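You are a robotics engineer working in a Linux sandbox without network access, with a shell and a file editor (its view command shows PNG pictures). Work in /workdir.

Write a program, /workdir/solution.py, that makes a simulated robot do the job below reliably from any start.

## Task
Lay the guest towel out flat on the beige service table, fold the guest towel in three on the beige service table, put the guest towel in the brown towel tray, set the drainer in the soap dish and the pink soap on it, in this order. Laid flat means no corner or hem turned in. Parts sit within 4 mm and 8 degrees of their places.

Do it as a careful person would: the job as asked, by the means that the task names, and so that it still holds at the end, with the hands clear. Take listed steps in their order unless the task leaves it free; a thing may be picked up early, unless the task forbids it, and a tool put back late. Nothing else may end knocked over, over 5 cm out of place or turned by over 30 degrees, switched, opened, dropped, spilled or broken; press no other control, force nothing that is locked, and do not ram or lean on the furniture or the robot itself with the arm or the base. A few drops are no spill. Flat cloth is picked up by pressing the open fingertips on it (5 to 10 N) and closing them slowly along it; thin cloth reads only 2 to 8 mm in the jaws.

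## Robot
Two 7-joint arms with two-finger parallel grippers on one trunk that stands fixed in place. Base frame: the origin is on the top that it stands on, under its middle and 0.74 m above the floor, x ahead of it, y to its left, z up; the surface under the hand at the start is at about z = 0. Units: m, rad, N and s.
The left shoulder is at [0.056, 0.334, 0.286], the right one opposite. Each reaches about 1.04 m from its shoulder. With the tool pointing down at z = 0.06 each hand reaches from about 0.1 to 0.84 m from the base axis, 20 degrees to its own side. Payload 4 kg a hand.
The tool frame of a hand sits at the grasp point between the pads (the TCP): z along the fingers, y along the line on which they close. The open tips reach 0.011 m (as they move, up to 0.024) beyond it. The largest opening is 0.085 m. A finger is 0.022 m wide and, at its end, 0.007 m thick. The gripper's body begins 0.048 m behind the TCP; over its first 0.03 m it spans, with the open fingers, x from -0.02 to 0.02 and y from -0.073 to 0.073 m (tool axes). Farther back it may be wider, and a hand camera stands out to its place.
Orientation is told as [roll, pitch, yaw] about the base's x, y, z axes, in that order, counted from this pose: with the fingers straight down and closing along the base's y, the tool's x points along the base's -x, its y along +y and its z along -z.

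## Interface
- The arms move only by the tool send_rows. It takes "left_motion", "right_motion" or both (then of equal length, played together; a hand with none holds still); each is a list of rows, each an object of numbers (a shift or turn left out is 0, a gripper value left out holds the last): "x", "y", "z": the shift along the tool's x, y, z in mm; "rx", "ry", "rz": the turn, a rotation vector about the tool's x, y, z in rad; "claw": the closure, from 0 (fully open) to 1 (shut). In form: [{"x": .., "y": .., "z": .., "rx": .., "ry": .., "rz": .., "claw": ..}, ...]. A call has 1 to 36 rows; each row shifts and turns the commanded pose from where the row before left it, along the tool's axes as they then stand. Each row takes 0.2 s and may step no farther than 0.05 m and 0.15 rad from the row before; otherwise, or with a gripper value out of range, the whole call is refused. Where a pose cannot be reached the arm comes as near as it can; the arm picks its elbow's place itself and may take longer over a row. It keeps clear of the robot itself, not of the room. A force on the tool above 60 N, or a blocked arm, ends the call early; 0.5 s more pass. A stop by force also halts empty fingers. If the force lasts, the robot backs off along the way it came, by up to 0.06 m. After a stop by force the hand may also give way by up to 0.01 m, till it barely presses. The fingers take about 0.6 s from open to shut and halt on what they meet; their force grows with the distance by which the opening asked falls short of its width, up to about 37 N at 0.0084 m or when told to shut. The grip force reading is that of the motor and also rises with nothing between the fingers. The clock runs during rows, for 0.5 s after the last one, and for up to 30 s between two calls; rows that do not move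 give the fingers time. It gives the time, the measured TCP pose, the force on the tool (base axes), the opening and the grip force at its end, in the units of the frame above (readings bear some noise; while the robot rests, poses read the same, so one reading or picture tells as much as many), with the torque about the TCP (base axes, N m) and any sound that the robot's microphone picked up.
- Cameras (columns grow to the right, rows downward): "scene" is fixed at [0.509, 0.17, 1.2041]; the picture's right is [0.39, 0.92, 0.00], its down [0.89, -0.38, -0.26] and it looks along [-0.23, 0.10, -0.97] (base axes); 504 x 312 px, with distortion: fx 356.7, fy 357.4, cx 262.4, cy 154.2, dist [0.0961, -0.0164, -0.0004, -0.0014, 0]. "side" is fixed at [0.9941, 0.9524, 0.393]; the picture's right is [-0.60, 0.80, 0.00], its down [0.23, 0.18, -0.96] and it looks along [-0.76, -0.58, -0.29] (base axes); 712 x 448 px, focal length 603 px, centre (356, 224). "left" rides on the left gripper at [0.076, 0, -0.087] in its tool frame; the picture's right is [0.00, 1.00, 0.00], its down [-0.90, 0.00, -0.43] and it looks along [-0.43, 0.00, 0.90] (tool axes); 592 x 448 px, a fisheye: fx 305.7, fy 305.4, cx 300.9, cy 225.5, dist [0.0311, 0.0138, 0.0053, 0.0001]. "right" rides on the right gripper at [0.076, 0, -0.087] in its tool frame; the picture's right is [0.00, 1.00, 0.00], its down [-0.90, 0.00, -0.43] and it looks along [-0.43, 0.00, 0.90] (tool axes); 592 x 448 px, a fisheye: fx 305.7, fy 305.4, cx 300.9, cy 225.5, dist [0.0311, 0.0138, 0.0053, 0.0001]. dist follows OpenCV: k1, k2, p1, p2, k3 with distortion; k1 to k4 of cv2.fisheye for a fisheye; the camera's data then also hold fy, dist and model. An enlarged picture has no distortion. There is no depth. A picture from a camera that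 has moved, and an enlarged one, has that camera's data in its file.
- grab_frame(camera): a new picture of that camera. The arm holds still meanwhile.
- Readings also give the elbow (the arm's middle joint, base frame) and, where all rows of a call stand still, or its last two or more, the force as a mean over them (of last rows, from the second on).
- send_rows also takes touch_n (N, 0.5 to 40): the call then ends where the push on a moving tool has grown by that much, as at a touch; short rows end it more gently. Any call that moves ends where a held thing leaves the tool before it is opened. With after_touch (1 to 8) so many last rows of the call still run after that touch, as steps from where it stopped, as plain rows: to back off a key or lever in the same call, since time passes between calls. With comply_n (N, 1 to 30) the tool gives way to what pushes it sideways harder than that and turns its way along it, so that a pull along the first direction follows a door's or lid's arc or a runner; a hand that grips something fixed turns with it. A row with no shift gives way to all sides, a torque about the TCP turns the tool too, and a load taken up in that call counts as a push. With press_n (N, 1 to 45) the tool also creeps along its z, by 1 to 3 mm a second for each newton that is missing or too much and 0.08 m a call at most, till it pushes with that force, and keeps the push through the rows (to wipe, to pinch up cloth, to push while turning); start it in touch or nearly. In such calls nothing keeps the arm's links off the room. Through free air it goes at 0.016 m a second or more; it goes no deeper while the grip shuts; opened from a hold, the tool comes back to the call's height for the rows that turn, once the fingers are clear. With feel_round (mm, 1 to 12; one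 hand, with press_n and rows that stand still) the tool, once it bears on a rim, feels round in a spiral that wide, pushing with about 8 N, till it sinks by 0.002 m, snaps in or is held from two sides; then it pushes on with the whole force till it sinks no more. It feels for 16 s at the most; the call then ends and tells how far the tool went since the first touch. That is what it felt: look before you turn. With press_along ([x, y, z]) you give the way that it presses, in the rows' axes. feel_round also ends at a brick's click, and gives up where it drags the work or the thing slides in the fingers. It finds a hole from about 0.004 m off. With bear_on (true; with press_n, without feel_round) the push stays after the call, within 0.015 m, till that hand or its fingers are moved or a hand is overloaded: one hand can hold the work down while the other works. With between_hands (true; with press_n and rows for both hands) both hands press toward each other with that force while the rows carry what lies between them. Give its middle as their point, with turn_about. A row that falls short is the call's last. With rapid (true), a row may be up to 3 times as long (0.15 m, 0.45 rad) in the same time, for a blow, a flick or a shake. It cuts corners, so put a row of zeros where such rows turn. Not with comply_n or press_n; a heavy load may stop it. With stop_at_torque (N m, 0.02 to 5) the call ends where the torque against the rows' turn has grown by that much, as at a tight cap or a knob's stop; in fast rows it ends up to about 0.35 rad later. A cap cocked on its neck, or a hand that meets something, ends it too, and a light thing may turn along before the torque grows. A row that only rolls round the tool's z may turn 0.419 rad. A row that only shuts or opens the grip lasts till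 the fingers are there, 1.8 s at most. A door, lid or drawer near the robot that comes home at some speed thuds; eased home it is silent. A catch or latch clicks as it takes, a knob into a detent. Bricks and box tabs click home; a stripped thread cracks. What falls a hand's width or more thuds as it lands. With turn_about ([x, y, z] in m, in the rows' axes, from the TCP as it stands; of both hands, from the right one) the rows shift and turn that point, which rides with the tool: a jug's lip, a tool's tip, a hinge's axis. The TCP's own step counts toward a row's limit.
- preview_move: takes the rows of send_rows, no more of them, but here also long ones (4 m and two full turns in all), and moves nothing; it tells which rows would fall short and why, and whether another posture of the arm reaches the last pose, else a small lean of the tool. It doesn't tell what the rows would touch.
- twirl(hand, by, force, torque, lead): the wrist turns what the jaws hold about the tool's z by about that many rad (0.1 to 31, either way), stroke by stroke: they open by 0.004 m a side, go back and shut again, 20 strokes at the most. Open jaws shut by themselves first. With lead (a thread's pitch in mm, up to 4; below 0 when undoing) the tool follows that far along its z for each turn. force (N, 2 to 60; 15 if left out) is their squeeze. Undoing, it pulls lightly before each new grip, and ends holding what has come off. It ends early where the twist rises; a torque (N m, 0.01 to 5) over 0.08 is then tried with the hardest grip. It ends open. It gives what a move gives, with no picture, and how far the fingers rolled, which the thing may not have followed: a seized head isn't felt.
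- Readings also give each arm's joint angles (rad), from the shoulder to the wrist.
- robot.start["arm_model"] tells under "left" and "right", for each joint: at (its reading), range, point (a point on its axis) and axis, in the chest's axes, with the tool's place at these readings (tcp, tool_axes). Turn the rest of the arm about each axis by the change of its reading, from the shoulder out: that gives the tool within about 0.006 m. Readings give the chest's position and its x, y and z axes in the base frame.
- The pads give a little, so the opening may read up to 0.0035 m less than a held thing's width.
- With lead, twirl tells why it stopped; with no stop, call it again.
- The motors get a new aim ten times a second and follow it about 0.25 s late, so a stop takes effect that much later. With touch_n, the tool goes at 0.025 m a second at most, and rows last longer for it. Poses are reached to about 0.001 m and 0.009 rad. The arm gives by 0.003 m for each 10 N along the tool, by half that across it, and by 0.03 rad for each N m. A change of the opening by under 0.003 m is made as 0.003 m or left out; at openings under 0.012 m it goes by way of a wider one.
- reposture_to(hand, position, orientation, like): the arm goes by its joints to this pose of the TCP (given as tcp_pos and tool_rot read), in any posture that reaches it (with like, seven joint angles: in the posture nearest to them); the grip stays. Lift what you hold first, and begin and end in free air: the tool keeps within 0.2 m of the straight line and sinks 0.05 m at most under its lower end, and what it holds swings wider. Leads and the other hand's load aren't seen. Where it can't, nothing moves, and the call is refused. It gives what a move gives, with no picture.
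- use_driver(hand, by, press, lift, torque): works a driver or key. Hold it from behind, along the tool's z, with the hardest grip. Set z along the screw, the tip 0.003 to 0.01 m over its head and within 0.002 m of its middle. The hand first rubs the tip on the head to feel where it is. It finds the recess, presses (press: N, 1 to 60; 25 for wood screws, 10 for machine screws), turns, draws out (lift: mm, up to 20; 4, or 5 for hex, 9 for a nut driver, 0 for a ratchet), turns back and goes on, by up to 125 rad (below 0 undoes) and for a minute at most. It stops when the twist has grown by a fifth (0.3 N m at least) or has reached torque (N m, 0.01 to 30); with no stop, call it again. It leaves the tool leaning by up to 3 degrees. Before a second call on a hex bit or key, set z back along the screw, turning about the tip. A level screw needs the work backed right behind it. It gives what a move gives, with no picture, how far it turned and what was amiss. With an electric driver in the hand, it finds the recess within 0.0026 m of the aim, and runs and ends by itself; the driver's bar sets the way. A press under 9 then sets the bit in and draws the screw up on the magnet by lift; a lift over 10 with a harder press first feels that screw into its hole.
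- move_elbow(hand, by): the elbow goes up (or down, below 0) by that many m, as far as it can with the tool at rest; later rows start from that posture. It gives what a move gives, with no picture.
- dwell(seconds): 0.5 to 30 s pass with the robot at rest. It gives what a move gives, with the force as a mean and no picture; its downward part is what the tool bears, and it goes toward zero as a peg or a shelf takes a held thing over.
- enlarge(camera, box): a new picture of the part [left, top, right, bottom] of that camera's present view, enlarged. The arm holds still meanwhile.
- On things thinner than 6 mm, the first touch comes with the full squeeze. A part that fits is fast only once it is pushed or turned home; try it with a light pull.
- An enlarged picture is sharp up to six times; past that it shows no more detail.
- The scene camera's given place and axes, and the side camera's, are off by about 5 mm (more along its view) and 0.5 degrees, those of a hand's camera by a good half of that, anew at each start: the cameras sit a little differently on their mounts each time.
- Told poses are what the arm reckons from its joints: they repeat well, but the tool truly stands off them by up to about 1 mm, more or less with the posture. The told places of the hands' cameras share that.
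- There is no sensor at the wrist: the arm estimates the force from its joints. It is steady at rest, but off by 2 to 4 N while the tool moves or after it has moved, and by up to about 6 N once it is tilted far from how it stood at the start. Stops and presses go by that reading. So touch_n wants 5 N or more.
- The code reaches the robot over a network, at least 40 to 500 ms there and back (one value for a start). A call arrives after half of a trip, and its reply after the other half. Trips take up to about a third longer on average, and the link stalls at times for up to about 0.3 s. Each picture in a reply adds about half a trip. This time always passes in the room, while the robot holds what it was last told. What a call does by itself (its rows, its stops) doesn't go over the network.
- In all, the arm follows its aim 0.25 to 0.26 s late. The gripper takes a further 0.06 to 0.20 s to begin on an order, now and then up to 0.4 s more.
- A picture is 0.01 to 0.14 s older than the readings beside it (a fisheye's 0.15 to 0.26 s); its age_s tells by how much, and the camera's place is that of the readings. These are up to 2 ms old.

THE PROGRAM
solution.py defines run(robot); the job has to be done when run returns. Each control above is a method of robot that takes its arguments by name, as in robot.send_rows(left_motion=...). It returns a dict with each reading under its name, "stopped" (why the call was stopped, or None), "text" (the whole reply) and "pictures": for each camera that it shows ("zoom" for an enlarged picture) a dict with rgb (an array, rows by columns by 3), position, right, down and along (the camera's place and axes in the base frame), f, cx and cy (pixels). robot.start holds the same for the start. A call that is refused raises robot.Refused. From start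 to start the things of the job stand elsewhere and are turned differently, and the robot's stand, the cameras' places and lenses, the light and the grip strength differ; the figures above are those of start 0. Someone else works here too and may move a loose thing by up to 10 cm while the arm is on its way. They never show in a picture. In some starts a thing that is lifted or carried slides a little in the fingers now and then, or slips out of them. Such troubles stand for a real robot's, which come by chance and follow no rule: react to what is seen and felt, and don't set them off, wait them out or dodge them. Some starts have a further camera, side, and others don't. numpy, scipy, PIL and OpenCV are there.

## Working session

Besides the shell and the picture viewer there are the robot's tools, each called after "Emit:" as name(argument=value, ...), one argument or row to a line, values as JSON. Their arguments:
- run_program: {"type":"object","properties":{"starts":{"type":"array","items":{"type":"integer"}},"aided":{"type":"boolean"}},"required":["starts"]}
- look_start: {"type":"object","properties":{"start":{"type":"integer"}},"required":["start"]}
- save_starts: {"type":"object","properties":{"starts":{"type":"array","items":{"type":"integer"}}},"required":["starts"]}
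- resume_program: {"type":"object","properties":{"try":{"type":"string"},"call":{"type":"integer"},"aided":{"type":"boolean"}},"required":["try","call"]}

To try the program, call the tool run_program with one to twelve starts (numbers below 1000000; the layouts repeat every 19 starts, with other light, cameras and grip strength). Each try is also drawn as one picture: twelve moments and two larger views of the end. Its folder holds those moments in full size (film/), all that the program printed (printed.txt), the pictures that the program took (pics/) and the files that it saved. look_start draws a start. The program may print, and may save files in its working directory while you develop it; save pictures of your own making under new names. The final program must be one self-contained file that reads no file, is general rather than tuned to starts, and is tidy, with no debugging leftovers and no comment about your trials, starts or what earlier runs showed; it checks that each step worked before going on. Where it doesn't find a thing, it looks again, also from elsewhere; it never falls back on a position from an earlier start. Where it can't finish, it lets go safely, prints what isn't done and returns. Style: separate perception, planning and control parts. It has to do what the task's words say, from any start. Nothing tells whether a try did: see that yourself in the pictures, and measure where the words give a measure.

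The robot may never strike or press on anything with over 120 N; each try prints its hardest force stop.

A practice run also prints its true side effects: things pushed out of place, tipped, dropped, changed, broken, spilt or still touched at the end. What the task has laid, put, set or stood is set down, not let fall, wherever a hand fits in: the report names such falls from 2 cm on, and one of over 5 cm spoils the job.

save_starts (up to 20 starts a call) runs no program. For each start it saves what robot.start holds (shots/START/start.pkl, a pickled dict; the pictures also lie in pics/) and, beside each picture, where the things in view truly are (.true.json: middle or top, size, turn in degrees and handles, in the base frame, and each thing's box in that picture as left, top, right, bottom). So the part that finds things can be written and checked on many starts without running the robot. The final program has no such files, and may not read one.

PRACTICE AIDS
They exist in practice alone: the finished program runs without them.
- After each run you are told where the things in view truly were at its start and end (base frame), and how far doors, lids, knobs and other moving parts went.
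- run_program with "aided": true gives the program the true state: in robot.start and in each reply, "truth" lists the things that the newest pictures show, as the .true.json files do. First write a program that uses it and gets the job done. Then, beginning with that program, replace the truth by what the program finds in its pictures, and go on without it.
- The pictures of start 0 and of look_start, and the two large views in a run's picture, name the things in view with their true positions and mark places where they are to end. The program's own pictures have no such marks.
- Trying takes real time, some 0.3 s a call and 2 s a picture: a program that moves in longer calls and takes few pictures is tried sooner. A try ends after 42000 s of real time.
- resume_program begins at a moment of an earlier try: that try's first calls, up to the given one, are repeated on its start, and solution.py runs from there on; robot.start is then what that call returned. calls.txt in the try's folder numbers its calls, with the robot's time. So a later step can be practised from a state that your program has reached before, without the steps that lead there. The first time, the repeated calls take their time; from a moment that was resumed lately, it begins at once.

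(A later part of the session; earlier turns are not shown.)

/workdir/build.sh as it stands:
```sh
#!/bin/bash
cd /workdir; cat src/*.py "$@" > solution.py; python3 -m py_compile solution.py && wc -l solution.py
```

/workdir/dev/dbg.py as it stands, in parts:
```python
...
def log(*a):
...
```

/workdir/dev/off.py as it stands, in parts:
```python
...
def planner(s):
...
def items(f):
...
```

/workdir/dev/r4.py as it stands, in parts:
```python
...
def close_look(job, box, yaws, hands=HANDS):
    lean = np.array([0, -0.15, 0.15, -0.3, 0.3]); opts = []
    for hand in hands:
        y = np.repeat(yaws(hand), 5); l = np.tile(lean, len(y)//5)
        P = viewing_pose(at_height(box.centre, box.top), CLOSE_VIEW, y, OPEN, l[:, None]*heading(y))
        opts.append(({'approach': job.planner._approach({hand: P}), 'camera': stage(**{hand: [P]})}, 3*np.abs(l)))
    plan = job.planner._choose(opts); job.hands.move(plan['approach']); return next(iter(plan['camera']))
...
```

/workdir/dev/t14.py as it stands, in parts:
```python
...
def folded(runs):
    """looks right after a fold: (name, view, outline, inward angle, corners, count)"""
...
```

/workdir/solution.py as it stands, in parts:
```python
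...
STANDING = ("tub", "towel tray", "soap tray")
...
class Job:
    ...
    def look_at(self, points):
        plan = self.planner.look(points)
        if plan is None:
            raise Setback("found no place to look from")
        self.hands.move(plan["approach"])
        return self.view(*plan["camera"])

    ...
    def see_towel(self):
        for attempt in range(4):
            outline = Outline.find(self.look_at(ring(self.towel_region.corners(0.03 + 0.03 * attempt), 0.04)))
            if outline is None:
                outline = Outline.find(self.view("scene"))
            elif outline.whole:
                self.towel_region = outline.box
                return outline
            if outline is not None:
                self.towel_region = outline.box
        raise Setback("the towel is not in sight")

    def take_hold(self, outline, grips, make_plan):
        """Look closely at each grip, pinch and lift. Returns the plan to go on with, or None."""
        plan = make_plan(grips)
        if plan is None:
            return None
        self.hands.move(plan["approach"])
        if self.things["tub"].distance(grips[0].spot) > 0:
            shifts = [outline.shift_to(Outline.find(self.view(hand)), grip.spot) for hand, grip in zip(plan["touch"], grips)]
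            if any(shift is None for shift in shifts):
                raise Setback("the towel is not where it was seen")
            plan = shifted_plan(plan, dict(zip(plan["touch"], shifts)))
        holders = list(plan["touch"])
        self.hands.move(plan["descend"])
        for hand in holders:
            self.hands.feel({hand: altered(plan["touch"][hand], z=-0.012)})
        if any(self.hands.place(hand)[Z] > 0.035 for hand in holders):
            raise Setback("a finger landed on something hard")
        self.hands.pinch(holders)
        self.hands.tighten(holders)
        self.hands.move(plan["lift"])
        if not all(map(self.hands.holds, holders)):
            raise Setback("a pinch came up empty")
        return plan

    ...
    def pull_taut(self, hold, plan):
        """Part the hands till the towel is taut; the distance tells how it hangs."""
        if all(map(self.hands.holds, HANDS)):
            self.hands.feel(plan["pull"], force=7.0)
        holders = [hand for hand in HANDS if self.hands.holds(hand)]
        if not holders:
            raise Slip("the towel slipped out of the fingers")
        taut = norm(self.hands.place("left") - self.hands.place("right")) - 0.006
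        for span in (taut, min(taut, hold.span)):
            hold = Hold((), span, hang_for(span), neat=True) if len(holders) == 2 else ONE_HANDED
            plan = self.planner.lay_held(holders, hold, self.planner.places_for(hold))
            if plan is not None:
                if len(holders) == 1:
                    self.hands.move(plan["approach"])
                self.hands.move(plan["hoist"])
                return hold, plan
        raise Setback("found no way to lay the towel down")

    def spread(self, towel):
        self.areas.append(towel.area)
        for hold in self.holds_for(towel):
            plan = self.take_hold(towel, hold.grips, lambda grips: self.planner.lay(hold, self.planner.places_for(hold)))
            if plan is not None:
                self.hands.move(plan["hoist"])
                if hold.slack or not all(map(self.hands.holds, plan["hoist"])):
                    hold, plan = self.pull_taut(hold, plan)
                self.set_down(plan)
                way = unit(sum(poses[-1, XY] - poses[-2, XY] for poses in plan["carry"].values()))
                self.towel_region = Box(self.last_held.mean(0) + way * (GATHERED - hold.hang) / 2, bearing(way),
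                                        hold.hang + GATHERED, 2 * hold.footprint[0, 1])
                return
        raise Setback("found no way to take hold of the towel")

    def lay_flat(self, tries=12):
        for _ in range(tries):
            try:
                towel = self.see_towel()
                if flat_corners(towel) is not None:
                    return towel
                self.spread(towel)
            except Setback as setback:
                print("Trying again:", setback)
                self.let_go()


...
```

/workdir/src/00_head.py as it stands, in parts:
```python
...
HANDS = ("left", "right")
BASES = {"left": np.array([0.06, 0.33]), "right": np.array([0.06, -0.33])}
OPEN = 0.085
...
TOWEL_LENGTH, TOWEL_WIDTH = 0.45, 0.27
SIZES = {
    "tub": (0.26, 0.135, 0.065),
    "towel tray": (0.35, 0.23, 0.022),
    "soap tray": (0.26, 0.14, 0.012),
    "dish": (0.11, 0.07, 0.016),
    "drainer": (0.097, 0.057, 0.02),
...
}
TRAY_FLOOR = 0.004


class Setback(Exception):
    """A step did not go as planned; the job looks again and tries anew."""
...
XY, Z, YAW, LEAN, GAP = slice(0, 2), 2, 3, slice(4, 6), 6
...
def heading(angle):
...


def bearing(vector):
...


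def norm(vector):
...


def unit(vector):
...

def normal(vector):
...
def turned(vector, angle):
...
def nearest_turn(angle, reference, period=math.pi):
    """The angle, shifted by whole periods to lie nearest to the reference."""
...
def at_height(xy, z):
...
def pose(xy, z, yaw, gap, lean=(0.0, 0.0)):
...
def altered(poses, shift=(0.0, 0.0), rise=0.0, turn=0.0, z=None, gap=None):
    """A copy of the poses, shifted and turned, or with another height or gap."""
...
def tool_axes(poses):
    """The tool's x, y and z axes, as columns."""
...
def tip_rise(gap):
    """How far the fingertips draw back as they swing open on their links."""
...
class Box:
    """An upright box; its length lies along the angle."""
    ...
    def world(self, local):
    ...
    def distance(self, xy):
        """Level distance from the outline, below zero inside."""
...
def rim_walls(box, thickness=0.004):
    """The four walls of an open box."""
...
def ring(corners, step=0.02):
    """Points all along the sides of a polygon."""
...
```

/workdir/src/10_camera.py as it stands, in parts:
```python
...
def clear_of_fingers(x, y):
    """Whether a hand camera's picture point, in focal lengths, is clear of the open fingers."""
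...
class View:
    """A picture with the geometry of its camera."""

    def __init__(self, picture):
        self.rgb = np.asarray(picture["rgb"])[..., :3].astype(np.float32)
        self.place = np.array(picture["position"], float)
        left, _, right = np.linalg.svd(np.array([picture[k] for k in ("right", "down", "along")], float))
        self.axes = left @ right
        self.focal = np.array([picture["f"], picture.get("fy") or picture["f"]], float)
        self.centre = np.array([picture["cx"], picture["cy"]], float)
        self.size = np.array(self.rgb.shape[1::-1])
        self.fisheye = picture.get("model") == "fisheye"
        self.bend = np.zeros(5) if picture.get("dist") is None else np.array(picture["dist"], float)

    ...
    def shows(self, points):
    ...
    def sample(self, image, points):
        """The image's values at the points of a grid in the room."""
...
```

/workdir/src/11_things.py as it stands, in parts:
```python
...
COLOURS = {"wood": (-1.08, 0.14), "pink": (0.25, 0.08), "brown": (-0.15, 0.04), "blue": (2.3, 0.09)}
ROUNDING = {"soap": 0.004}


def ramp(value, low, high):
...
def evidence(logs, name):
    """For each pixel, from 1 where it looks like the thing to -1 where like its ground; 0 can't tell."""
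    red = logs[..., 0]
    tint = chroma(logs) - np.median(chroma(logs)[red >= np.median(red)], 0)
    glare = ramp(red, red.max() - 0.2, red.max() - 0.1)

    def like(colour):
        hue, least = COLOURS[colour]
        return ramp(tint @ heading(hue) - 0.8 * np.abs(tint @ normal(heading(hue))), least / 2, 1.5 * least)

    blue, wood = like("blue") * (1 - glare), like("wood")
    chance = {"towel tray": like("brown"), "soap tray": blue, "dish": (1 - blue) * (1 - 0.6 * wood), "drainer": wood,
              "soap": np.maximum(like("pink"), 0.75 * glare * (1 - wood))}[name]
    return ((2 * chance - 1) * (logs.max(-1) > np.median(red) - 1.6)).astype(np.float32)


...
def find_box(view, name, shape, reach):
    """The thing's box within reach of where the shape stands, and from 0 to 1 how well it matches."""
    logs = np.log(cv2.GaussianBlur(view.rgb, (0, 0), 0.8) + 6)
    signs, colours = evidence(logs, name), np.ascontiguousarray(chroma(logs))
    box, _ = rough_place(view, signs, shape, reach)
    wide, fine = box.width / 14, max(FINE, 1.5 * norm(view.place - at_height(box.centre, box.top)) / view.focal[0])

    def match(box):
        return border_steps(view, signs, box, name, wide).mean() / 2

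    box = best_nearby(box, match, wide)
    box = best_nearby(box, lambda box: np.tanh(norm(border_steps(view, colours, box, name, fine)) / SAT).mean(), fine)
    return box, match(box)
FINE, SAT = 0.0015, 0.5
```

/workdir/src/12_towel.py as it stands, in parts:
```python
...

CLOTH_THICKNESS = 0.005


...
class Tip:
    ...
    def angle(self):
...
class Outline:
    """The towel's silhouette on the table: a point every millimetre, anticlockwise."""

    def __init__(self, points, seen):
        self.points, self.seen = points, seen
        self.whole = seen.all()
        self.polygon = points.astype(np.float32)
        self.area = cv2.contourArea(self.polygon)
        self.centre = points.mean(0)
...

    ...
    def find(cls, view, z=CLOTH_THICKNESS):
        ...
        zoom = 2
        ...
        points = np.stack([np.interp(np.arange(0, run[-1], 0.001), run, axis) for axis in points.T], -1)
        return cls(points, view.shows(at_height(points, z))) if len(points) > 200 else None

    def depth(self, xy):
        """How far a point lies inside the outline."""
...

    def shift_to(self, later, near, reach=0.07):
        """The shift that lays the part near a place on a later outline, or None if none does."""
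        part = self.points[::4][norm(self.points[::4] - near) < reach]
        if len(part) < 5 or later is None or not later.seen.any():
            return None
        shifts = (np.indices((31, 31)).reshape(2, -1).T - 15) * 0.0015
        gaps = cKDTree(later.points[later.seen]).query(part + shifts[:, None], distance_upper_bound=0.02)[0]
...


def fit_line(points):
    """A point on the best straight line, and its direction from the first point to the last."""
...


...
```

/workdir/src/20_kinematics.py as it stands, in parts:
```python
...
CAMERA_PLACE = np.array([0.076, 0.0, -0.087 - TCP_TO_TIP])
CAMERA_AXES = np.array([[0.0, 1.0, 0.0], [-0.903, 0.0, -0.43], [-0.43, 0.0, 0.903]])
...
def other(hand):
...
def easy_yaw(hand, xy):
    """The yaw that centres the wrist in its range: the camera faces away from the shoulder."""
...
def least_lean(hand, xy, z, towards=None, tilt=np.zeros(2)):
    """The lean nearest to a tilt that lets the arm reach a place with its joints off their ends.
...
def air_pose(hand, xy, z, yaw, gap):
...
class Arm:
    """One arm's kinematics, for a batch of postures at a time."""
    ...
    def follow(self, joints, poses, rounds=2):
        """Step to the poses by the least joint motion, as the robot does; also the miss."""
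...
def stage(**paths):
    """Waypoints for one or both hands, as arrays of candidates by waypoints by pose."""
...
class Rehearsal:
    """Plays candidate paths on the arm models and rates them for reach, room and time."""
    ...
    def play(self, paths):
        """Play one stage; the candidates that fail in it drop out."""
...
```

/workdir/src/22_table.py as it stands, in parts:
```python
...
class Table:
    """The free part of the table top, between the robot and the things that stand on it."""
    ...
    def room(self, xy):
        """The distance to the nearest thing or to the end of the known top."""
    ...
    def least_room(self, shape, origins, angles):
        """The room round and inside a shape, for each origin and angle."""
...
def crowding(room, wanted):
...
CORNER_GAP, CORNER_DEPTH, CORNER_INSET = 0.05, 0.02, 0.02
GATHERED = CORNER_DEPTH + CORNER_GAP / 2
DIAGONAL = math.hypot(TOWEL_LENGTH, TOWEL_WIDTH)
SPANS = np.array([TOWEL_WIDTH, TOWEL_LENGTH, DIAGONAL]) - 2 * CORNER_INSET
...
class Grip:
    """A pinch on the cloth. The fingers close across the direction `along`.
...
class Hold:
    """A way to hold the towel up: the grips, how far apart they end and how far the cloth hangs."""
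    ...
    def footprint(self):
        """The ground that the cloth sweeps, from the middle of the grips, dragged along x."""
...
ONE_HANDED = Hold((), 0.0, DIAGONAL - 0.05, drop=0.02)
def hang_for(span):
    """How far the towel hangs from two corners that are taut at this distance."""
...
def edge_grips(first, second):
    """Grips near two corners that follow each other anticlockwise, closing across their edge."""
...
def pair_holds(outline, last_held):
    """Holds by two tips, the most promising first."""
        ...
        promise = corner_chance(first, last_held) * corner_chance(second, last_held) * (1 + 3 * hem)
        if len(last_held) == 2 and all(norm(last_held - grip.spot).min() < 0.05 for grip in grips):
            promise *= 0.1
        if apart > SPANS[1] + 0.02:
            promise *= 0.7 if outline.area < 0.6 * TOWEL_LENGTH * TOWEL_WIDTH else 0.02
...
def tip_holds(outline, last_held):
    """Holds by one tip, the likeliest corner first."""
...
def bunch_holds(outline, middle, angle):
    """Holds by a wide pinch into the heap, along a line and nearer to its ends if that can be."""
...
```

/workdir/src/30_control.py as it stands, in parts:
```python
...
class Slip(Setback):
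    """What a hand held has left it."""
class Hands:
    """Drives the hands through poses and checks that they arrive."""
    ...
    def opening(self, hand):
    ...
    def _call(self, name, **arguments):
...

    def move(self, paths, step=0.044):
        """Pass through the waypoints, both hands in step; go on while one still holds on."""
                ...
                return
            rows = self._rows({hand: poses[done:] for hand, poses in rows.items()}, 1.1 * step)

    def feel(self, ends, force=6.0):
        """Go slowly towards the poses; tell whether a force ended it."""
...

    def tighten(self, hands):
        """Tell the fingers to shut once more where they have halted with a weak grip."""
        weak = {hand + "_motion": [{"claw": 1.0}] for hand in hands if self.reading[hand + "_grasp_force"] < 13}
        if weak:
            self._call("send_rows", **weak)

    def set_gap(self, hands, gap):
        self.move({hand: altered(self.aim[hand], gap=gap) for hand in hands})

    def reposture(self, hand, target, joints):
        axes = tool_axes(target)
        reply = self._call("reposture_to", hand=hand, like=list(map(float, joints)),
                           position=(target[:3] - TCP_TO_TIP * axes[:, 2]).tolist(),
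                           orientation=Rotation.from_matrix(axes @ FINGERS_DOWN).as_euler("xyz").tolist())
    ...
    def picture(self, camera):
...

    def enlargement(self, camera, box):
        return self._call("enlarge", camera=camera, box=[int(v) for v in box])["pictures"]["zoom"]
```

```bash
cd /workdir && cp -r src src_old && python3 - <<'E'
import re
def sub(f,a,b,n=1):
    s=open(f).read(); assert s.count(a)>=1,(f,a); open(f,'w').write(s.replace(a,b) if n==0 else s.replace(a,b,n))

# ---- head
f='src/00_head.py'
sub(f,'TRAY_FLOOR = 0.004\n','''STANDING, SMALL = ("tub", "towel tray", "soap tray"), ("dish", "drainer", "soap")
TRAY_FLOOR, DISH_DEPTH = 0.004, 0.011
''')

# ---- camera
f='src/10_camera.py'
sub(f,'''    def __init__(self, picture):
        self.rgb = np.asarray(picture["rgb"])[..., :3].astype(np.float32)
        self.place = np.array(picture["position"], float)
        left, _, right = np.linalg.svd(np.array([picture[k] for k in ("right", "down", "along")], float))
        self.axes = left @ right
''','''    def __init__(self, picture, error=(0.0, 0.0)):
        self.rgb = np.asarray(picture["rgb"])[..., :3].astype(np.float32)
        left, _, right = np.linalg.svd(np.array([picture[k] for k in ("right", "down", "along")], float))
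        self.axes = left @ right
        self.place = np.array(picture["position"], float) - error @ self.axes[:2]
''')
open(f,'a').write('''

def camera_error(views, boxes):
    """How far a camera's told place is off, to its right and down, from two looks at one box."""
    slides = []
    for view, box in zip(views, boxes):
        sight = at_height(box.centre, box.top) - view.place
        slides.append(view.axes[:2, XY] - np.outer(view.axes[:2, Z], sight[XY] / sight[Z]))
    return np.linalg.solve((slides[0] - slides[1]).T, boxes[0].centre - boxes[1].centre)
''')

# ---- things
f='src/11_things.py'
sub(f,'FINE, SAT = 0.0015, 0.5\n','''

def standing_at(things, name, centre, angle):
    """A thing's box at a place, as high as it stands on what is there."""
    floors = {"soap tray": TRAY_FLOOR, "towel tray": TRAY_FLOOR} if name in SMALL else {}
    if name in SMALL[1:] and "dish" in things:
        floors["dish"] = things["dish"].top - DISH_DEPTH
    if name == "soap" and "drainer" in things:
        floors["drainer"] = things["drainer"].top
    floor = max((z for below, z in floors.items() if things[below].distance(centre) < 0), default=0.0)
    return Box(centre, angle, *SIZES[name][:2], floor + SIZES[name][2])


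def sits_on(box, base, shift, turn):
    return norm(box.centre - base.centre) < shift and abs(nearest_turn(box.angle - base.angle, 0.0)) < turn
''')
sub(f,'max(FINE,','max(0.0015,'); sub(f,'/ SAT)','/ 0.5)')
sub(f,'ROUNDING = {"soap": 0.004}\n','''ROUNDING = {"soap": 0.004}
LEAST_MATCH = {"towel tray": 0.55, "soap tray": 0.4, "dish": 0.52, "drainer": 0.42, "soap": 0.45}
''')

# ---- towel
f='src/12_towel.py'
sub(f,'CLOTH_THICKNESS = 0.005\n','CLOTH_THICKNESS, HEAP_IN_TUB = 0.005, 0.045\n')
sub(f,'''    def __init__(self, points, seen):
        self.points, self.seen = points, seen
        self.whole = seen.all()
''','''    def __init__(self, points, seen, view):
        self.points, self.seen, self.view = points, seen, view
        self.whole = seen.all()
''')
sub(f,'view.shows(at_height(points, z))) if len','view.shows(at_height(points, z)), view) if len')
sub(f,'''    def shift_to(self, later, near, reach=0.07):
        """The shift that lays the part near a place on a later outline, or None if none does."""
        part = self.points[::4][norm(self.points[::4] - near) < reach]
        if len(part) < 5 or later is None or not later.seen.any():
            return None
''','''    def is_flat(self):
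        """Whether it is the whole rectangle, with no corner or hem turned in."""
        tips = self.tips()
        if len(tips) < 4 or self.area < 0.96 * TOWEL_LENGTH * TOWEL_WIDTH:
            return False
        corners = [min(tips, key=lambda tip: norm(tip.place - corner)) for corner in self.box.corners()]
        places = np.array([tip.place for tip in corners])
        sides = norm(places - np.roll(places, -1, 0)) / ([TOWEL_LENGTH, TOWEL_WIDTH] * 2)
        crisp = all(abs(tip.angle - math.pi / 2) < 0.25 and tip.bluntness < 0.0065 for tip in corners)
        return crisp and 0.963 < sides.min() and sides.max() < 1.08

    def rectangle(self, angle):
        """The rectangle that its edges follow, with the length about along an angle."""
        frame = Box(self.box.centre, nearest_turn(self.box.angle, angle, math.pi / 2), 0.0, 0.0)
        low, high = np.percentile(frame.local(self.points), (8, 92), axis=0)
        return Box(frame.world((low + high) / 2), frame.angle, *(high - low))

    def end_corners(self, inward):
        """The two corners, anticlockwise, of the end from which an angle points into the towel."""
        places = np.array([tip.place for tip in self.tips()]).reshape(-1, 2)
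        return [min(places[norm(places - corner) < 0.025], key=lambda place: norm(place - corner), default=corner)
                for corner in self.rectangle(inward).corners()[1:3]]

    def flap_length(self, inward):
        """How far the hem's dark line lies from the fold at least; None where no line shows."""
        box = self.rectangle(inward)
        along = np.arange(0.03 - box.length / 2, box.length / 2 - 0.02, 0.001)
        across = np.arange(0.012 - box.width / 2, box.width / 2 - 0.012, 0.004)
        grid = at_height(box.world(np.stack(np.meshgrid(along, across), -1)), 2 * CLOTH_THICKNESS)
        logs = np.log(cv2.GaussianBlur(self.view.rgb[..., 1:].mean(-1), (0, 0), 0.7) + 6)
        lines = ndimage.gaussian_filter(self.view.sample(logs, grid), (1, 2), order=(0, 2))
        path, strength = strongest_seam(np.clip(lines / (np.median(np.abs(lines), 1, keepdims=True) + 1e-9), -3, 6))
        return along[min(path)] + box.length / 2 if strength > 3 else None

    def shift_to(self, later, near, reach=0.07):
        """The shift that lays the part near a place on a later outline, or None if none does."""
        if later is None or not later.seen.any():
            return None
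        if self.depth(near) > 0.035:
            return np.zeros(2) if later.depth(near) > 0.015 else None
        part = self.points[::4][norm(self.points[::4] - near) < reach]
''')
sub(f,'''def fit_line(points):''','''def strongest_seam(values):
    """The columns of the unbroken path down through the rows with the highest mean, and that mean."""
    totals = [values[0]]
    for row in values[1:]:
        totals.append(row + ndimage.grey_dilation(totals[-1], structure=[-1.0, 0.0, -1.0]))
    path = [totals[-1].argmax()]
    for row in totals[-2::-1]:
        steps = np.abs(np.arange(len(row)) - path[-1])
        path.append(np.where(steps <= 1, row - steps, -np.inf).argmax())
    return path, totals[-1].max() / len(values)


def fit_line(points):''')

# ---- holds
f='src/22_table.py'
sub(f,'''        if len(last_held) == 2 and all(norm(last_held - grip.spot).min() < 0.05 for grip in grips):
            promise *= 0.1
''','''        if len(last_held) == 2:
            was_diagonal = norm(last_held[0] - last_held[1]) > SPANS[1] + 0.03
            held_again = sum(norm(last_held - grip.spot).min() < 0.05 for grip in grips)
            promise *= (0.25 if was_diagonal else 1.0, 1.0, 0.1)[held_again]
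''')
open(f,'a').write('''

def fold_edge_hold(outline, inward):
    """A hold on the half folded towel by the ends of its fold."""
    grips = edge_grips(*outline.end_corners(inward))
    return Hold(grips, norm(grips[0].spot - grips[1].spot), outline.rectangle(inward).length - GATHERED, neat=True)


def parcel_hold(outline, inward):
    """A hold on the folded towel by the middle of one end, through all its layers."""
    first, second = outline.end_corners(inward)
    along = unit(second - first)
    grip = Grip((first + second) / 2 + PARCEL_DEPTH * normal(along), bearing(along), 1, PARCEL_GAP)
    return Hold((grip,), 0.0, TOWEL_WIDTH - GATHERED, neat=True, pile=0.035, drag=0.02, drop=0.025)
''')
sub(f,'GATHERED = CORNER_DEPTH','PARCEL_GAP, PARCEL_DEPTH = 0.06, 0.025\nGATHERED = CORNER_DEPTH')

# ---- control
f='src/30_control.py'
sub(f,'def move(self, paths, step=0.044)','def move(self, paths, step=0.041)'); sub(f,'1.1 * step','1.09 * step')
sub(f,'''    def enlargement(self, camera, box):
        return self._call("enlarge", camera=camera, box=[int(v) for v in box])["pictures"]["zoom"]
''','')
s=open(f).read().rstrip('\n')+'\n'; open(f,'w').write(s)
sub(f,'''    def tighten(self, hands):
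        """Tell the fingers to shut once more where they have halted with a weak grip."""
        weak = {hand + "_motion": [{"claw": 1.0}] for hand in hands if self.reading[hand + "_grasp_force"] < 13}
        if weak:
            self._call("send_rows", **weak)
''','''    def tighten(self, hands):
        """Where the fingers have stalled with a weak grip, ease them and shut them once more."""
        for _ in range(3):
            weak = [hand for hand in hands if self.reading[hand + "_grasp_force"] < 12 and self.holds(hand)]
            if weak:
                self.set_gap(weak, 0.013)
                self.set_gap(weak, 0.0)

    def lower(self, hand, target):
        """Lower the hand till it or its load stands; returns how far above the target that is."""
        self.feel({hand: altered(target, rise=-0.01)})
        return self.place(hand)[Z] - target[Z]
''')
E
cat > src/24_planner.py <<'E'


# ======================================================================================
# Planning: hand paths
# ======================================================================================

HOVER = 0.10
VIEW_LINE, CLOSE_VIEW = -0.29, 0.19
LAYING_ARC = (0.0, 1.0), (0.25, 0.88), (0.5, 0.68), (0.8, 0.36)
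FOLD_ARCH, FOLD_HEIGHT, FOLD_GAP, FOLD_SWEEP = 0.06, 0.022, 0.025, 0.035
FOLD_TILTS = 0.5, 0.35, 0.2, 0.0
GRIP_DEPTH = {"drainer": 0.013, "soap": 0.017}
FINGER_ROOM, CARRY_ROOM = 0.008, 0.011


def rest_pose(hand):
    out = heading(0.3 if hand == "left" else -0.3)
    return pose(BASES[hand] + 0.37 * out, 0.30, bearing(out) + math.pi, OPEN, 0.3 * out)


def variants(*counts):
    return np.indices(counts).reshape(len(counts), -1)


def low_pose(hand, xy, z, yaw, gap, tilt=np.zeros(2)):
    """A pose near the table; to reach it the hand leans only so that both tips stay level."""
    return pose(xy, z, yaw, gap, least_lean(hand, xy, z, heading(yaw), tilt))


def grip_pose(hand, spot, along, gap, flipped):
    """The pose for a grip, with the hand turned one way round or the other."""
    yaw = nearest_turn(along, easy_yaw(hand, spot) - math.pi / 2) + math.pi * flipped
    return low_pose(hand, spot, CLOTH_THICKNESS, yaw, gap)


def viewing_pose(point, height, yaw, lean):
    """The pose whose camera sees a point from that height above it, just ahead of the fingers."""
    axes = tool_axes(pose(point[XY], 0.0, yaw, OPEN, lean))
    sight = axes @ CAMERA_AXES.T @ [0.0, VIEW_LINE, 1.0]
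    tip = point + sight * (height / sight[..., Z])[..., None] - axes @ CAMERA_PLACE
    return pose(tip[..., XY], tip[..., Z], yaw, OPEN, lean)


def moved_with(poses, before, after):
    """The poses, carried along by a box that goes to another one's place."""
    turn = nearest_turn(after.angle - before.angle, 0.0)
    return pose(after.centre + turned(poses[..., XY] - before.centre, turn), poses[..., Z] + after.top - before.top,
                poses[..., YAW] + turn, poses[..., GAP], turned(poses[..., LEAN], turn))


def turn_across(drags, line, other_way):
    """The turn that sets a line across the drag, the short way round or the other."""
    turn = nearest_turn(drags + math.pi / 2 - line, 0.0)
    return turn - other_way * math.pi * np.where(turn < 0, -1, 1)


def release_stage(carries, gap=CORNER_GAP, sweep=0.0):
    ends = {hand: altered(path[-1], gap=gap) for hand, path in carries.items()}
    return stage(**{hand: [end, altered(end, sweep), altered(end, sweep, z=HOVER)] for hand, end in ends.items()})


def laying_stages(held, twists, hold, ends, drags, turn, floor=0.0, shares=(0.0, 0.25, 0.5, 0.75, 1.0)):
    """From the held poses: hang the towel up, turn it, pull it taut and drag it out to the ends."""
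    way, middle = heading(drags), np.mean([poses[..., XY] for poses in held.values()], 0)
    top = min(max(hold.hang, 0.4 * hold.slack) + hold.pile + 0.03, 0.53)
    starts, hoists, pulls, carries = ends - (hold.hang + hold.drag) * way, {}, {}, {}
    for (hand, now), twist in zip(held.items(), twists):
        arm, yaw = now[..., XY] - middle, now[..., YAW] + turn + twist
        hoists[hand] = [air_pose(hand, middle + share * (starts - middle) + turned(arm, share * turn), top,
                                 now[..., YAW] + share * turn + twist, 0.0) for share in shares]
        out = unit(turned(arm, turn))
        pulls[hand] = [air_pose(hand, starts + out * (SPANS[2] / 2 + 0.005), top, yaw, 0.0)]
        end = ends + out * hold.span / 2
        carries[hand] = [air_pose(hand, end - ((1 - along) * hold.hang + hold.drag) * way,
                                  floor + up * hold.hang + 0.025, yaw, 0.0) for along, up in LAYING_ARC]
        carries[hand] += [low_pose(hand, end - hold.drag * way, floor + hold.drop + 0.03, yaw, 0.0),
                          low_pose(hand, end, floor + hold.drop, yaw, 0.0)]
    stages = {"hoist": stage(**hoists)}
    if hold.slack:
        stages["pull"] = stage(**pulls)
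    return {**stages, "carry": stage(**carries), "release": release_stage(carries)}


def shifted_plan(plan, shifts):
    """The plan with each hand's path shifted, up to where the towel is hoisted."""
    early = itertools.takewhile(lambda name: name != "hoist", plan)
    return {**plan, **{name: {hand: altered(plan[name][hand], shifts[hand]) for hand in shifts} for name in early}}


class Planner:
    """Makes candidate paths and picks the best. A plan maps its stages to each hand's waypoints."""

    def __init__(self, hands, things):
        self.hands, self.things = hands, things
        self.arms = {hand: Arm(hands.robot.start, hand) for hand in HANDS}
        self.rest_joints = {hand: self.arms[hand].follow(np.array([[-0.3, -0.08, 0, 1.9, 0, 1.0, 0]]),
                                                         rest_pose(hand)[None], 12)[0][0] for hand in HANDS}

    def walls(self):
        return [wall for name in ("tub", "towel tray") if name in self.things for wall in rim_walls(self.things[name])]

    def solids(self):
        """What the hands keep clear of; the soap tray counts as full."""
        full = TRAY_FLOOR + SIZES["soap"][2]
        return self.walls() + [replace(box, top=full) for name, box in self.things.items() if name == "soap tray"]

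    def rate(self, stages, count, solids=None, from_rest=False):
        """Each candidate's cost; infinite where it can't be played."""
        joints = self.rest_joints if from_rest else {hand: self.hands.joints(hand) for hand in HANDS}
        poses = {hand: rest_pose(hand) for hand in HANDS} if from_rest else self.hands.aim
        rehearsal = Rehearsal(self.arms, joints, poses, self.solids() if solids is None else solids, count)
        for paths in stages.values():
            rehearsal.play(paths)
        costs = np.full(count, np.inf)
        costs[rehearsal.alive] = rehearsal.costs()
        return costs

    def choose(self, options, solids=None):
        """The cheapest plan among batches of candidates with their extra costs, or None."""
        best, least = None, np.inf
        for stages, extra in options:
            costs = self.rate(stages, len(extra), solids) + extra
            i = costs.argmin()
            if costs[i] < least:
                least = costs[i]
                best = {name: {hand: path[i % len(path)] for hand, path in paths.items()}
                        for name, paths in stages.items()}
        return best

    def approach(self, targets):
        """Rise, then go to the targets; a hand without one goes to rest."""
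        return stage(**{hand: [altered(now, z=max(now[Z], HOVER)), targets.get(hand, rest_pose(hand))]
                        for hand, now in self.hands.aim.items()})

    def retreat(self):
        return self.choose([({"approach": self.approach({})}, np.zeros(1))])

    def _looking(self, hand, poses):
        return {"approach": self.approach({hand: poses}), "camera": stage(**{hand: [poses]})}

    def look(self, points):
        """A pose from which one hand's camera sees as many of the points as it can."""
        middle = at_height((points.min(0) + points.max(0)) / 2, 0.0)
        turn, tilt, height = variants(11, 4, 6)
        options = []
        for hand in HANDS:
            lean = 0.2 * tilt[:, None] * unit(middle[XY] - BASES[hand])
            poses = viewing_pose(middle, 0.30 + 0.07 * height, easy_yaw(hand, middle[XY]) + 0.35 * (turn - 5), lean)
            axes = tool_axes(poses)
            camera = poses[:, :3] + axes @ CAMERA_PLACE
            local = (at_height(points, 0.0) - camera[:, None]) @ axes @ CAMERA_AXES.T
            flat = unit(local[..., :2]) * np.arctan2(norm(local[..., :2]), local[..., 2])[..., None]
            seen = clear_of_fingers(flat[..., 0], flat[..., 1] + 0.02) & (flat[..., 1] > -0.68) & (norm(flat) < 0.88)
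            extra = 15 * (1 - seen.mean(1)) + 0.08 * height + 2 * norm(unit(camera - middle)[:, XY]) ** 2
            keep = np.argsort(extra)[:120]
            options.append((self._looking(hand, poses[keep]), extra[keep]))
        return self.choose(options)

    def close_look(self, hand, box, yaw):
        """A pose from which the hand's camera sees a small thing from close above, at about that yaw."""
        turn, tilt = variants(5, 4)
        lean = 0.15 * tilt[:, None] * unit(box.centre - BASES[hand])
        poses = viewing_pose(at_height(box.centre, box.top), CLOSE_VIEW, yaw + 0.3 * (turn - 2), lean)
        return self.choose([(self._looking(hand, poses), 0.3 * np.abs(turn - 2) + 0.6 * tilt)])

    def transfer(self, hand, name, goal):
        """Grip a small thing by two sides, carry it low over the others and set it down as the goal stands."""
        thing, others = self.things[name], [self.things[other] for other in SMALL if other != name]
        side, tilt, offset, high = variants(4, 5, 3, 2)
        yaw = nearest_turn(thing.angle + side * math.pi / 2, easy_yaw(hand, thing.centre), 2 * math.pi)
        span = np.where(side % 2, thing.length, thing.width)
        spot = thing.centre + 0.012 * (offset - 1)[:, None] * heading(yaw)
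        fingers = np.array([spot + x * heading(yaw) + sign * (span / 2 + y)[:, None] * normal(heading(yaw))
                            for x in (-0.012, 0.0, 0.012) for y in np.linspace(0, 2 * FINGER_ROOM, 5) for sign in (1, -1)])
        floor = np.max([box.top * (box.distance(fingers) < 0).any(0)
                        for box in others + rim_walls(self.things["soap tray"])], 0)
        lifted = np.maximum(floor + 0.002 - tip_rise(span) - (thing.top - GRIP_DEPTH[name]), 0)
        grip = pose(spot, thing.top - GRIP_DEPTH[name] + lifted, yaw, np.minimum(span + 2 * FINGER_ROOM, OPEN),
                    0.15 * (tilt - 2)[:, None] * heading(yaw))
        held = altered(grip, gap=span)
        put = moved_with(held, thing, goal)
        bottom = max(thing.top - SIZES[name][2], *(box.top for box in others)) + CARRY_ROOM + 0.04 * high
        level = grip[:, Z] + bottom - (thing.top - SIZES[name][2])
        free = altered(put, gap=np.minimum(span + 1.5 * FINGER_ROOM, OPEN))
        over = altered(grip, z=thing.top + 0.02, gap=OPEN)
        stages = {
            "approach": self.approach({hand: altered(over, z=HOVER)}),
            "over": stage(**{hand: [over]}),
            "descend": stage(**{hand: [altered(grip, z=thing.top + 0.004)]}),
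            "touch": stage(**{hand: [grip]}),
            "grip": stage(**{hand: [held]}),
            "carry": stage(**{hand: [altered(held, z=level), altered(put, z=level), altered(put, rise=CARRY_ROOM)]}),
            "put": stage(**{hand: [put]}),
            "release": stage(**{hand: [free, altered(free, z=HOVER)]}),
        }
        extra = 300 * lifted + side % 2 + 0.5 * np.abs(tilt - 2) + 0.7 * np.abs(offset - 1) + 6 * high
        extra[(span > OPEN - 0.012) | (GRIP_DEPTH[name] - lifted - tip_rise(span) < 0.004)] = np.inf
        return self.choose([(stages, extra)], self.walls())


class ClothPlanner:
    """The plans that lay out, fold and carry the towel."""

    def __init__(self, planner):
        self.planner, self.things = planner, planner.things
        self._layout = self._flat = None

    def table(self):
        return Table([self.things[name] for name in STANDING])

    def _pinching(self, pinches, pile=0.025):
        """The stages that bring the hands down on the cloth and lift it a little."""
        return {
            "approach": self.planner.approach({h: altered(p, z=HOVER + pile - 0.025, gap=OPEN) for h, p in pinches.items()}),
            "descend": stage(**{h: [altered(p, z=pile + 0.04), altered(p, z=pile)] for h, p in pinches.items()}),
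            "touch": stage(**{h: [p] for h, p in pinches.items()}),
            "shut": stage(**{h: [altered(p, gap=0.03), altered(p, gap=0.0)] for h, p in pinches.items()}),
            "lift": stage(**{h: [altered(p, z=pile + 0.02, gap=0.0)] for h, p in pinches.items()}),
        }

    def _folds(self, spots, inward, reach, height, tilts):
        """For a batch of hems, the ways to carry their gripped spots over; the variants of a hem lie together."""
        hem, tilt, *flips = variants(len(inward), len(tilts), 2, 2)
        way, tilt = heading(inward[hem]), np.array(tilts)[tilt]
        for hands in itertools.permutations(HANDS):
            pinches, carries = {}, {}
            for hand, spot, flipped in zip(hands, spots, flips):
                pinch = pinches[hand] = grip_pose(hand, spot[hem], inward[hem] + math.pi / 2, CORNER_GAP, flipped)
                carries[hand] = [
                    low_pose(hand, spot[hem] + way * (reach - 2 * GATHERED) * (1 - math.cos(math.pi * share)) / 2,
                             height * share + FOLD_ARCH * math.sin(math.pi * share), pinch[:, YAW], 0.0,
                             -share * tilt[:, None] * way) for share in (0.15, 0.3, 0.5, 0.7, 0.85, 1.0)]
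            stages = {**self._pinching(pinches), "lift": stage(**{hand: path[:1] for hand, path in carries.items()}),
                      "carry": stage(**carries), "release": release_stage(carries, FOLD_GAP, FOLD_SWEEP * way)}
            yield stages, 16 * (max(tilts) - tilt) ** 2

    def fold(self, grips, reach, layers):
        """Carry a hem that far over the towel. The hands tilt so that it slides off them without curling."""
        inward = np.array([grips[0].along + grips[0].side * math.pi / 2])
        height = FOLD_HEIGHT + (layers - 1) * CLOTH_THICKNESS
        return self.planner.choose(self._folds([grip.spot[None] for grip in grips], inward, reach, height, FOLD_TILTS))

    def _folding_costs(self, centres, inward, length):
        """How awkward it is to fold one end of a towel of this length that lies at these places."""
        spots = [centres + turned(np.array([CORNER_DEPTH - length / 2, side * SPANS[0] / 2]), inward) for side in (1, -1)]
        costs = []
        for stages, extra in self._folds(spots, inward, 2 * TOWEL_LENGTH / 3, FOLD_HEIGHT, FOLD_TILTS[1:2]):
            stages["approach"] = {hand: path[:, 1:] for hand, path in stages["approach"].items()}
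            costs.append(self.planner.rate(stages, len(extra), from_rest=True))
        return np.minimum(np.min(costs, 0).reshape(len(inward), -1).min(1), 6.0)

    def flat_places(self):
        """Middles and angles at which the towel can lie flat and be folded, with a cost."""
        layout = np.vstack([self.things[name].corners() for name in STANDING])
        if self._layout is None or norm(layout - self._layout).max() > 0.02:
            shape = Box(np.zeros(2), 0.0, TOWEL_LENGTH, TOWEL_WIDTH).corners()
            centres, angles = self.table().places(shape, np.arange(24) * math.pi / 24, 10, 120, 0.03)
            costs = self._folding_costs(np.vstack([centres, centres]), np.r_[angles, angles + math.pi], TOWEL_LENGTH)
            self._layout, self._flat = layout, (centres, angles, costs.reshape(2, -1).mean(0))
        return self._flat

    def _roomiest(self, hold, ends, angles, costs, wanted=0.03):
        """The best of some places. A place is where the hands end, the way they drag and a cost."""
        costs = 0.5 * costs + wanted / 0.03 * crowding(self.table().least_room(hold.footprint, ends, angles), wanted)
        keep = np.argsort(costs)[:40]
        return ends[keep], angles[keep], costs[keep]

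    def spreading_places(self, hold):
        """Places for a towel that may come out flat if it is held by a hem, else any with room."""
        side = np.abs(SPANS - hold.span).argmin()
        if side == 2 or abs(SPANS[side] - hold.span) > 0.04:
            ends, angles = self.table().places(hold.footprint, np.arange(24) * math.pi / 12, 4, 64, 0.08)
            return self._roomiest(hold, ends, angles, 0.0, 0.08)
        centres, angles, costs = (np.concatenate([part, part]) for part in self.flat_places())
        angles += side * math.pi / 2 + np.repeat((0, math.pi), len(angles) // 2)
        return self._roomiest(hold, centres + (hold.hang - GATHERED) / 2 * heading(angles), angles, costs)

    def folding_places(self, hold):
        """Places for a half folded towel, held by its fold, at which its other end can be folded."""
        length = hold.hang + GATHERED
        shape = Box(np.zeros(2), 0.0, length, TOWEL_WIDTH).corners()
        centres, angles = self.table().places(shape, np.arange(24) * math.pi / 12, 12, 240, 0.03)
        ends = centres + (length / 2 - GATHERED) * heading(angles)
        return self._roomiest(hold, ends, angles, 2 * self._folding_costs(centres, angles, length))

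    def tray_places(self):
        tray = self.things["towel tray"]
        angles = tray.angle + np.array([0.0, math.pi])
        return tray.centre + (TOWEL_WIDTH / 2 - PARCEL_DEPTH - PARCEL_GAP / 2) * heading(angles), angles, np.zeros(2)

    def lay(self, hold, places, floor=0.0):
        """Pinch the towel, lift it till it hangs free, and drag it out at one of the places."""
        grips = hold.grips
        place, other_way, *flips = variants(len(places[0]), 2, *[2] * len(grips))
        ends, drags, costs = (part[place] for part in places)
        lines = [bearing(b.spot - a.spot) for a, b in zip(grips, grips[::-1])] if hold.span else [grips[0].along]
        twists = [nearest_turn(line - grip.along, 0.0, 2 * math.pi) for line, grip in zip(lines, grips)]
        turn = turn_across(drags, lines[0], other_way)
        overturned = sum(grip.side * np.sin(drags - line - turn) > 0 for line, grip in zip(lines, grips))
        costs = costs + overturned * (10.0 if hold.neat else 0.15 * hold.slack)
        options = []
        for hands in itertools.permutations(HANDS, len(grips)):
            pinches = {hand: grip_pose(hand, grip.spot, grip.along, grip.gap, flipped)
                       for hand, grip, flipped in zip(hands, grips, flips)}
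            stages = {**self._pinching(pinches, hold.pile), **laying_stages(pinches, twists, hold, ends, drags, turn, floor)}
            options.append((stages, np.where(costs < 10, costs, np.inf)))
        return self.planner.choose(options)

    def lay_held(self, holders, hold):
        """Drag out the towel that these hands already hold up."""
        aim, places = self.planner.hands.aim, self.spreading_places(hold)
        place, other_way = variants(len(places[0]), 2)
        ends, drags, costs = (part[place] for part in places)
        line = bearing(aim["left"][XY] - aim["right"][XY]) if hold.span else aim[holders[0]][YAW]
        turn = turn_across(drags, line, other_way)
        held = {hand: aim[hand] for hand in holders}
        stages = laying_stages(held, (0.0, 0.0), hold, ends, drags, turn, shares=(0.25, 0.5, 0.75, 1.0))
        return self.planner.choose([({"approach": self.planner.approach(held), **stages}, costs + 0.2 * np.abs(turn))])
E
cat > src/40_job.py <<'E'


# ======================================================================================
# The job: looking about
# ======================================================================================

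class Lookout:
    """Takes the cameras to where they see well, and keeps the places of the things up to date."""

    def __init__(self, hands, planner):
        self.hands, self.planner, self.things = hands, planner, planner.things
        self.camera_errors = {}

    def view(self, camera):
        return View(self.hands.picture(camera), self.camera_errors.get(camera, np.zeros(2)))

    def _look(self, plan):
        if plan is None:
            raise Setback("found no place to look from")
        self.hands.move(plan["approach"])
        return self.view(*plan["camera"])

    def look_over(self, box, margin):
        return self._look(self.planner.look(ring(box.corners(margin), 0.04)))

    def find(self, view, name, near, reach):
        """The thing's box within reach of a place in this view, or None."""
        if name == "tub":
            heap = Outline.find(view, HEAP_IN_TUB)
            return heap and standing_at(self.things, name, heap.box.centre, heap.box.angle)
        box, match = find_box(view, name, standing_at(self.things, name, near, 0.0), reach)
        return standing_at(self.things, name, box.centre, box.angle) if match > LEAST_MATCH[name] else None

    def _guesses(self, name):
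        """Where a large thing may be: where it was, where the scene camera shows it, or anywhere in reach."""
        if name in self.things:
            yield self.things[name]
        for x, y in itertools.product((0.45, 0.15), (0.55, 0.2, -0.2, -0.55)):
            shown = self.find(self.view("scene"), name, np.array([0.35, 0.0]), 0.65)
            if shown is not None:
                yield shown
            yield Box(np.array([x, y]), 0.0, 0.3, 0.3)

    def locate(self, name):
        """Find a large thing with a hand's camera."""
        for box in self._guesses(name):
            for _ in range(3):
                view = self.look_over(box, 0.04)
                box = self.find(view, name, box.centre, 0.25)
                if box is None:
                    break
                if view.shows(at_height(ring(box.corners(0.01)), box.top)).mean() > 0.9:
                    self.things[name] = box
                    return box
        raise Setback(f"the {name} is not in sight")

    def see_towel(self, region):
        """The towel's whole outline, from a look at the region or at wherever it shows."""
        for attempt in range(4):
            outline = Outline.find(self.look_over(region, 0.03 + 0.03 * attempt))
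            if outline is not None and outline.whole:
                return outline
            outline = outline or Outline.find(self.view("scene"))
            region = outline.box if outline else region
        raise Setback("the towel is not in sight")

    def _calibrate(self, hand, name):
        """Learn how the hand's camera sits from two opposite looks at a small thing."""
        box, views, boxes = self.things[name], [], []
        for turn in (math.pi / 2, -math.pi / 2):
            views.append(self._look(self.planner.close_look(hand, box, easy_yaw(hand, box.centre) + turn)))
            boxes.append(self.find(views[-1], name, box.centre, 0.03))
        if all(boxes) and norm(boxes[0].centre - boxes[1].centre) < 0.02:
            self.camera_errors[hand] = camera_error(views, boxes)

    def inspect(self, hand, name):
        """Measure a small thing from close above; where it is gone, look for it from farther off."""
        box = self.things.get(name)
        for attempt in range(6):
            if box is None:
                tray = self.things["soap tray"]
                box = self.find(self.look_over(tray, 0.04 + 0.025 * attempt), name, tray.centre, 0.12 + 0.04 * attempt)
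                continue
            guess = self.things[name] = box
            yaw = nearest_turn(box.angle, easy_yaw(hand, box.centre))
            box = self.find(self._look(self.planner.close_look(hand, box, yaw)), name, box.centre, 0.12)
            if box is not None and hand not in self.camera_errors:
                self.things[name] = box
                self._calibrate(hand, name)
            elif box is not None and norm(box.centre - guess.centre) < 0.015 and abs(box.top - guess.top) < 0.003:
                self.things[name] = box
                return box
        raise Setback(f"the {name} is not in sight")


# ======================================================================================
# The job: the towel
# ======================================================================================

class TowelWork:
    """Each step looks at the towel and does the next thing that it needs."""

    def __init__(self, hands, planner, lookout):
        self.hands, self.lookout, self.things = hands, lookout, planner.things
        self.planner = ClothPlanner(planner)
        self.region = None
        self.last_held, self.areas = np.zeros((0, 2)), []
        self.folds, self.inward, self.flap_in_sight = 0, 0.0, False
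        self.leeway = 1.0

    def step(self):
        """True once the towel lies folded in the tray."""
        towel = self.lookout.see_towel(self.region or self.lookout.locate("tub"))
        self.region = self.region and towel.box
        if self.folds and not self._is_neat(towel):
            print("The fold is untidy; laying the towel out again.")
            self.folds, self.areas, self.last_held = 0, [], np.zeros((0, 2))
            self.leeway += 0.2
        if self.folds == 2:
            if self.things["towel tray"].distance(towel.points).max() < 0.004 * (self.leeway - 1):
                return True
            self._stow(towel)
        elif self.folds == 1:
            if not self._fold(towel, self.inward + math.pi):
                self._bring_within_reach(towel)
        else:
            away = nearest_turn(towel.box.angle, bearing(towel.centre))
            if not (self._lies_flat(towel) and (self._fold(towel, away) or self._fold(towel, away + math.pi))):
                self._spread(towel)
        return False

    def _lies_flat(self, towel):
        if not towel.is_flat():
            return False
        on_table = min(self.things[name].distance(towel.points).min() for name in STANDING) > -0.006 * self.leeway
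        self.leeway += 0.2 * (not on_table)
        return on_table

    def _is_neat(self, towel):
        """Whether the folded towel is a rectangle of the right size whose hem has not curled back."""
        box = towel.rectangle(self.inward)
        flaws = [(box.length - TOWEL_LENGTH * (3 - self.folds) / 3) / 0.024, (box.width - TOWEL_WIDTH - 0.012) / 0.024,
                 np.abs(box.distance(towel.points)).max() / 0.022]
        if np.abs(flaws).max() > self.leeway:
            return False
        flap = towel.flap_length(self.inward) if self.flap_in_sight else None
        whole_flap = TOWEL_LENGTH - box.length if self.folds == 1 else box.length
        return flap is None or whole_flap - flap < 0.038 * self.leeway

    def _take_hold(self, towel, grips, plan):
        """Look closely at each grip, pinch and lift. Returns the plan to go on with."""
        hands, holders = self.hands, list(plan["touch"])
        hands.move(plan["approach"])
        shifts = {hand: towel.shift_to(Outline.find(self.lookout.view(hand)), grip.spot) for hand, grip in zip(holders, grips)}
        if any(shift is None for shift in shifts.values()):
            raise Setback("the towel is not where it was seen")
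        plan = shifted_plan(plan, shifts)
        hands.move(plan["descend"])
        if any(hands.lower(hand, altered(plan["touch"][hand][0], z=-0.002)) > 0.037 for hand in holders):
            raise Setback("a finger landed on something hard")
        hands.pinch(holders)
        hands.tighten(holders)
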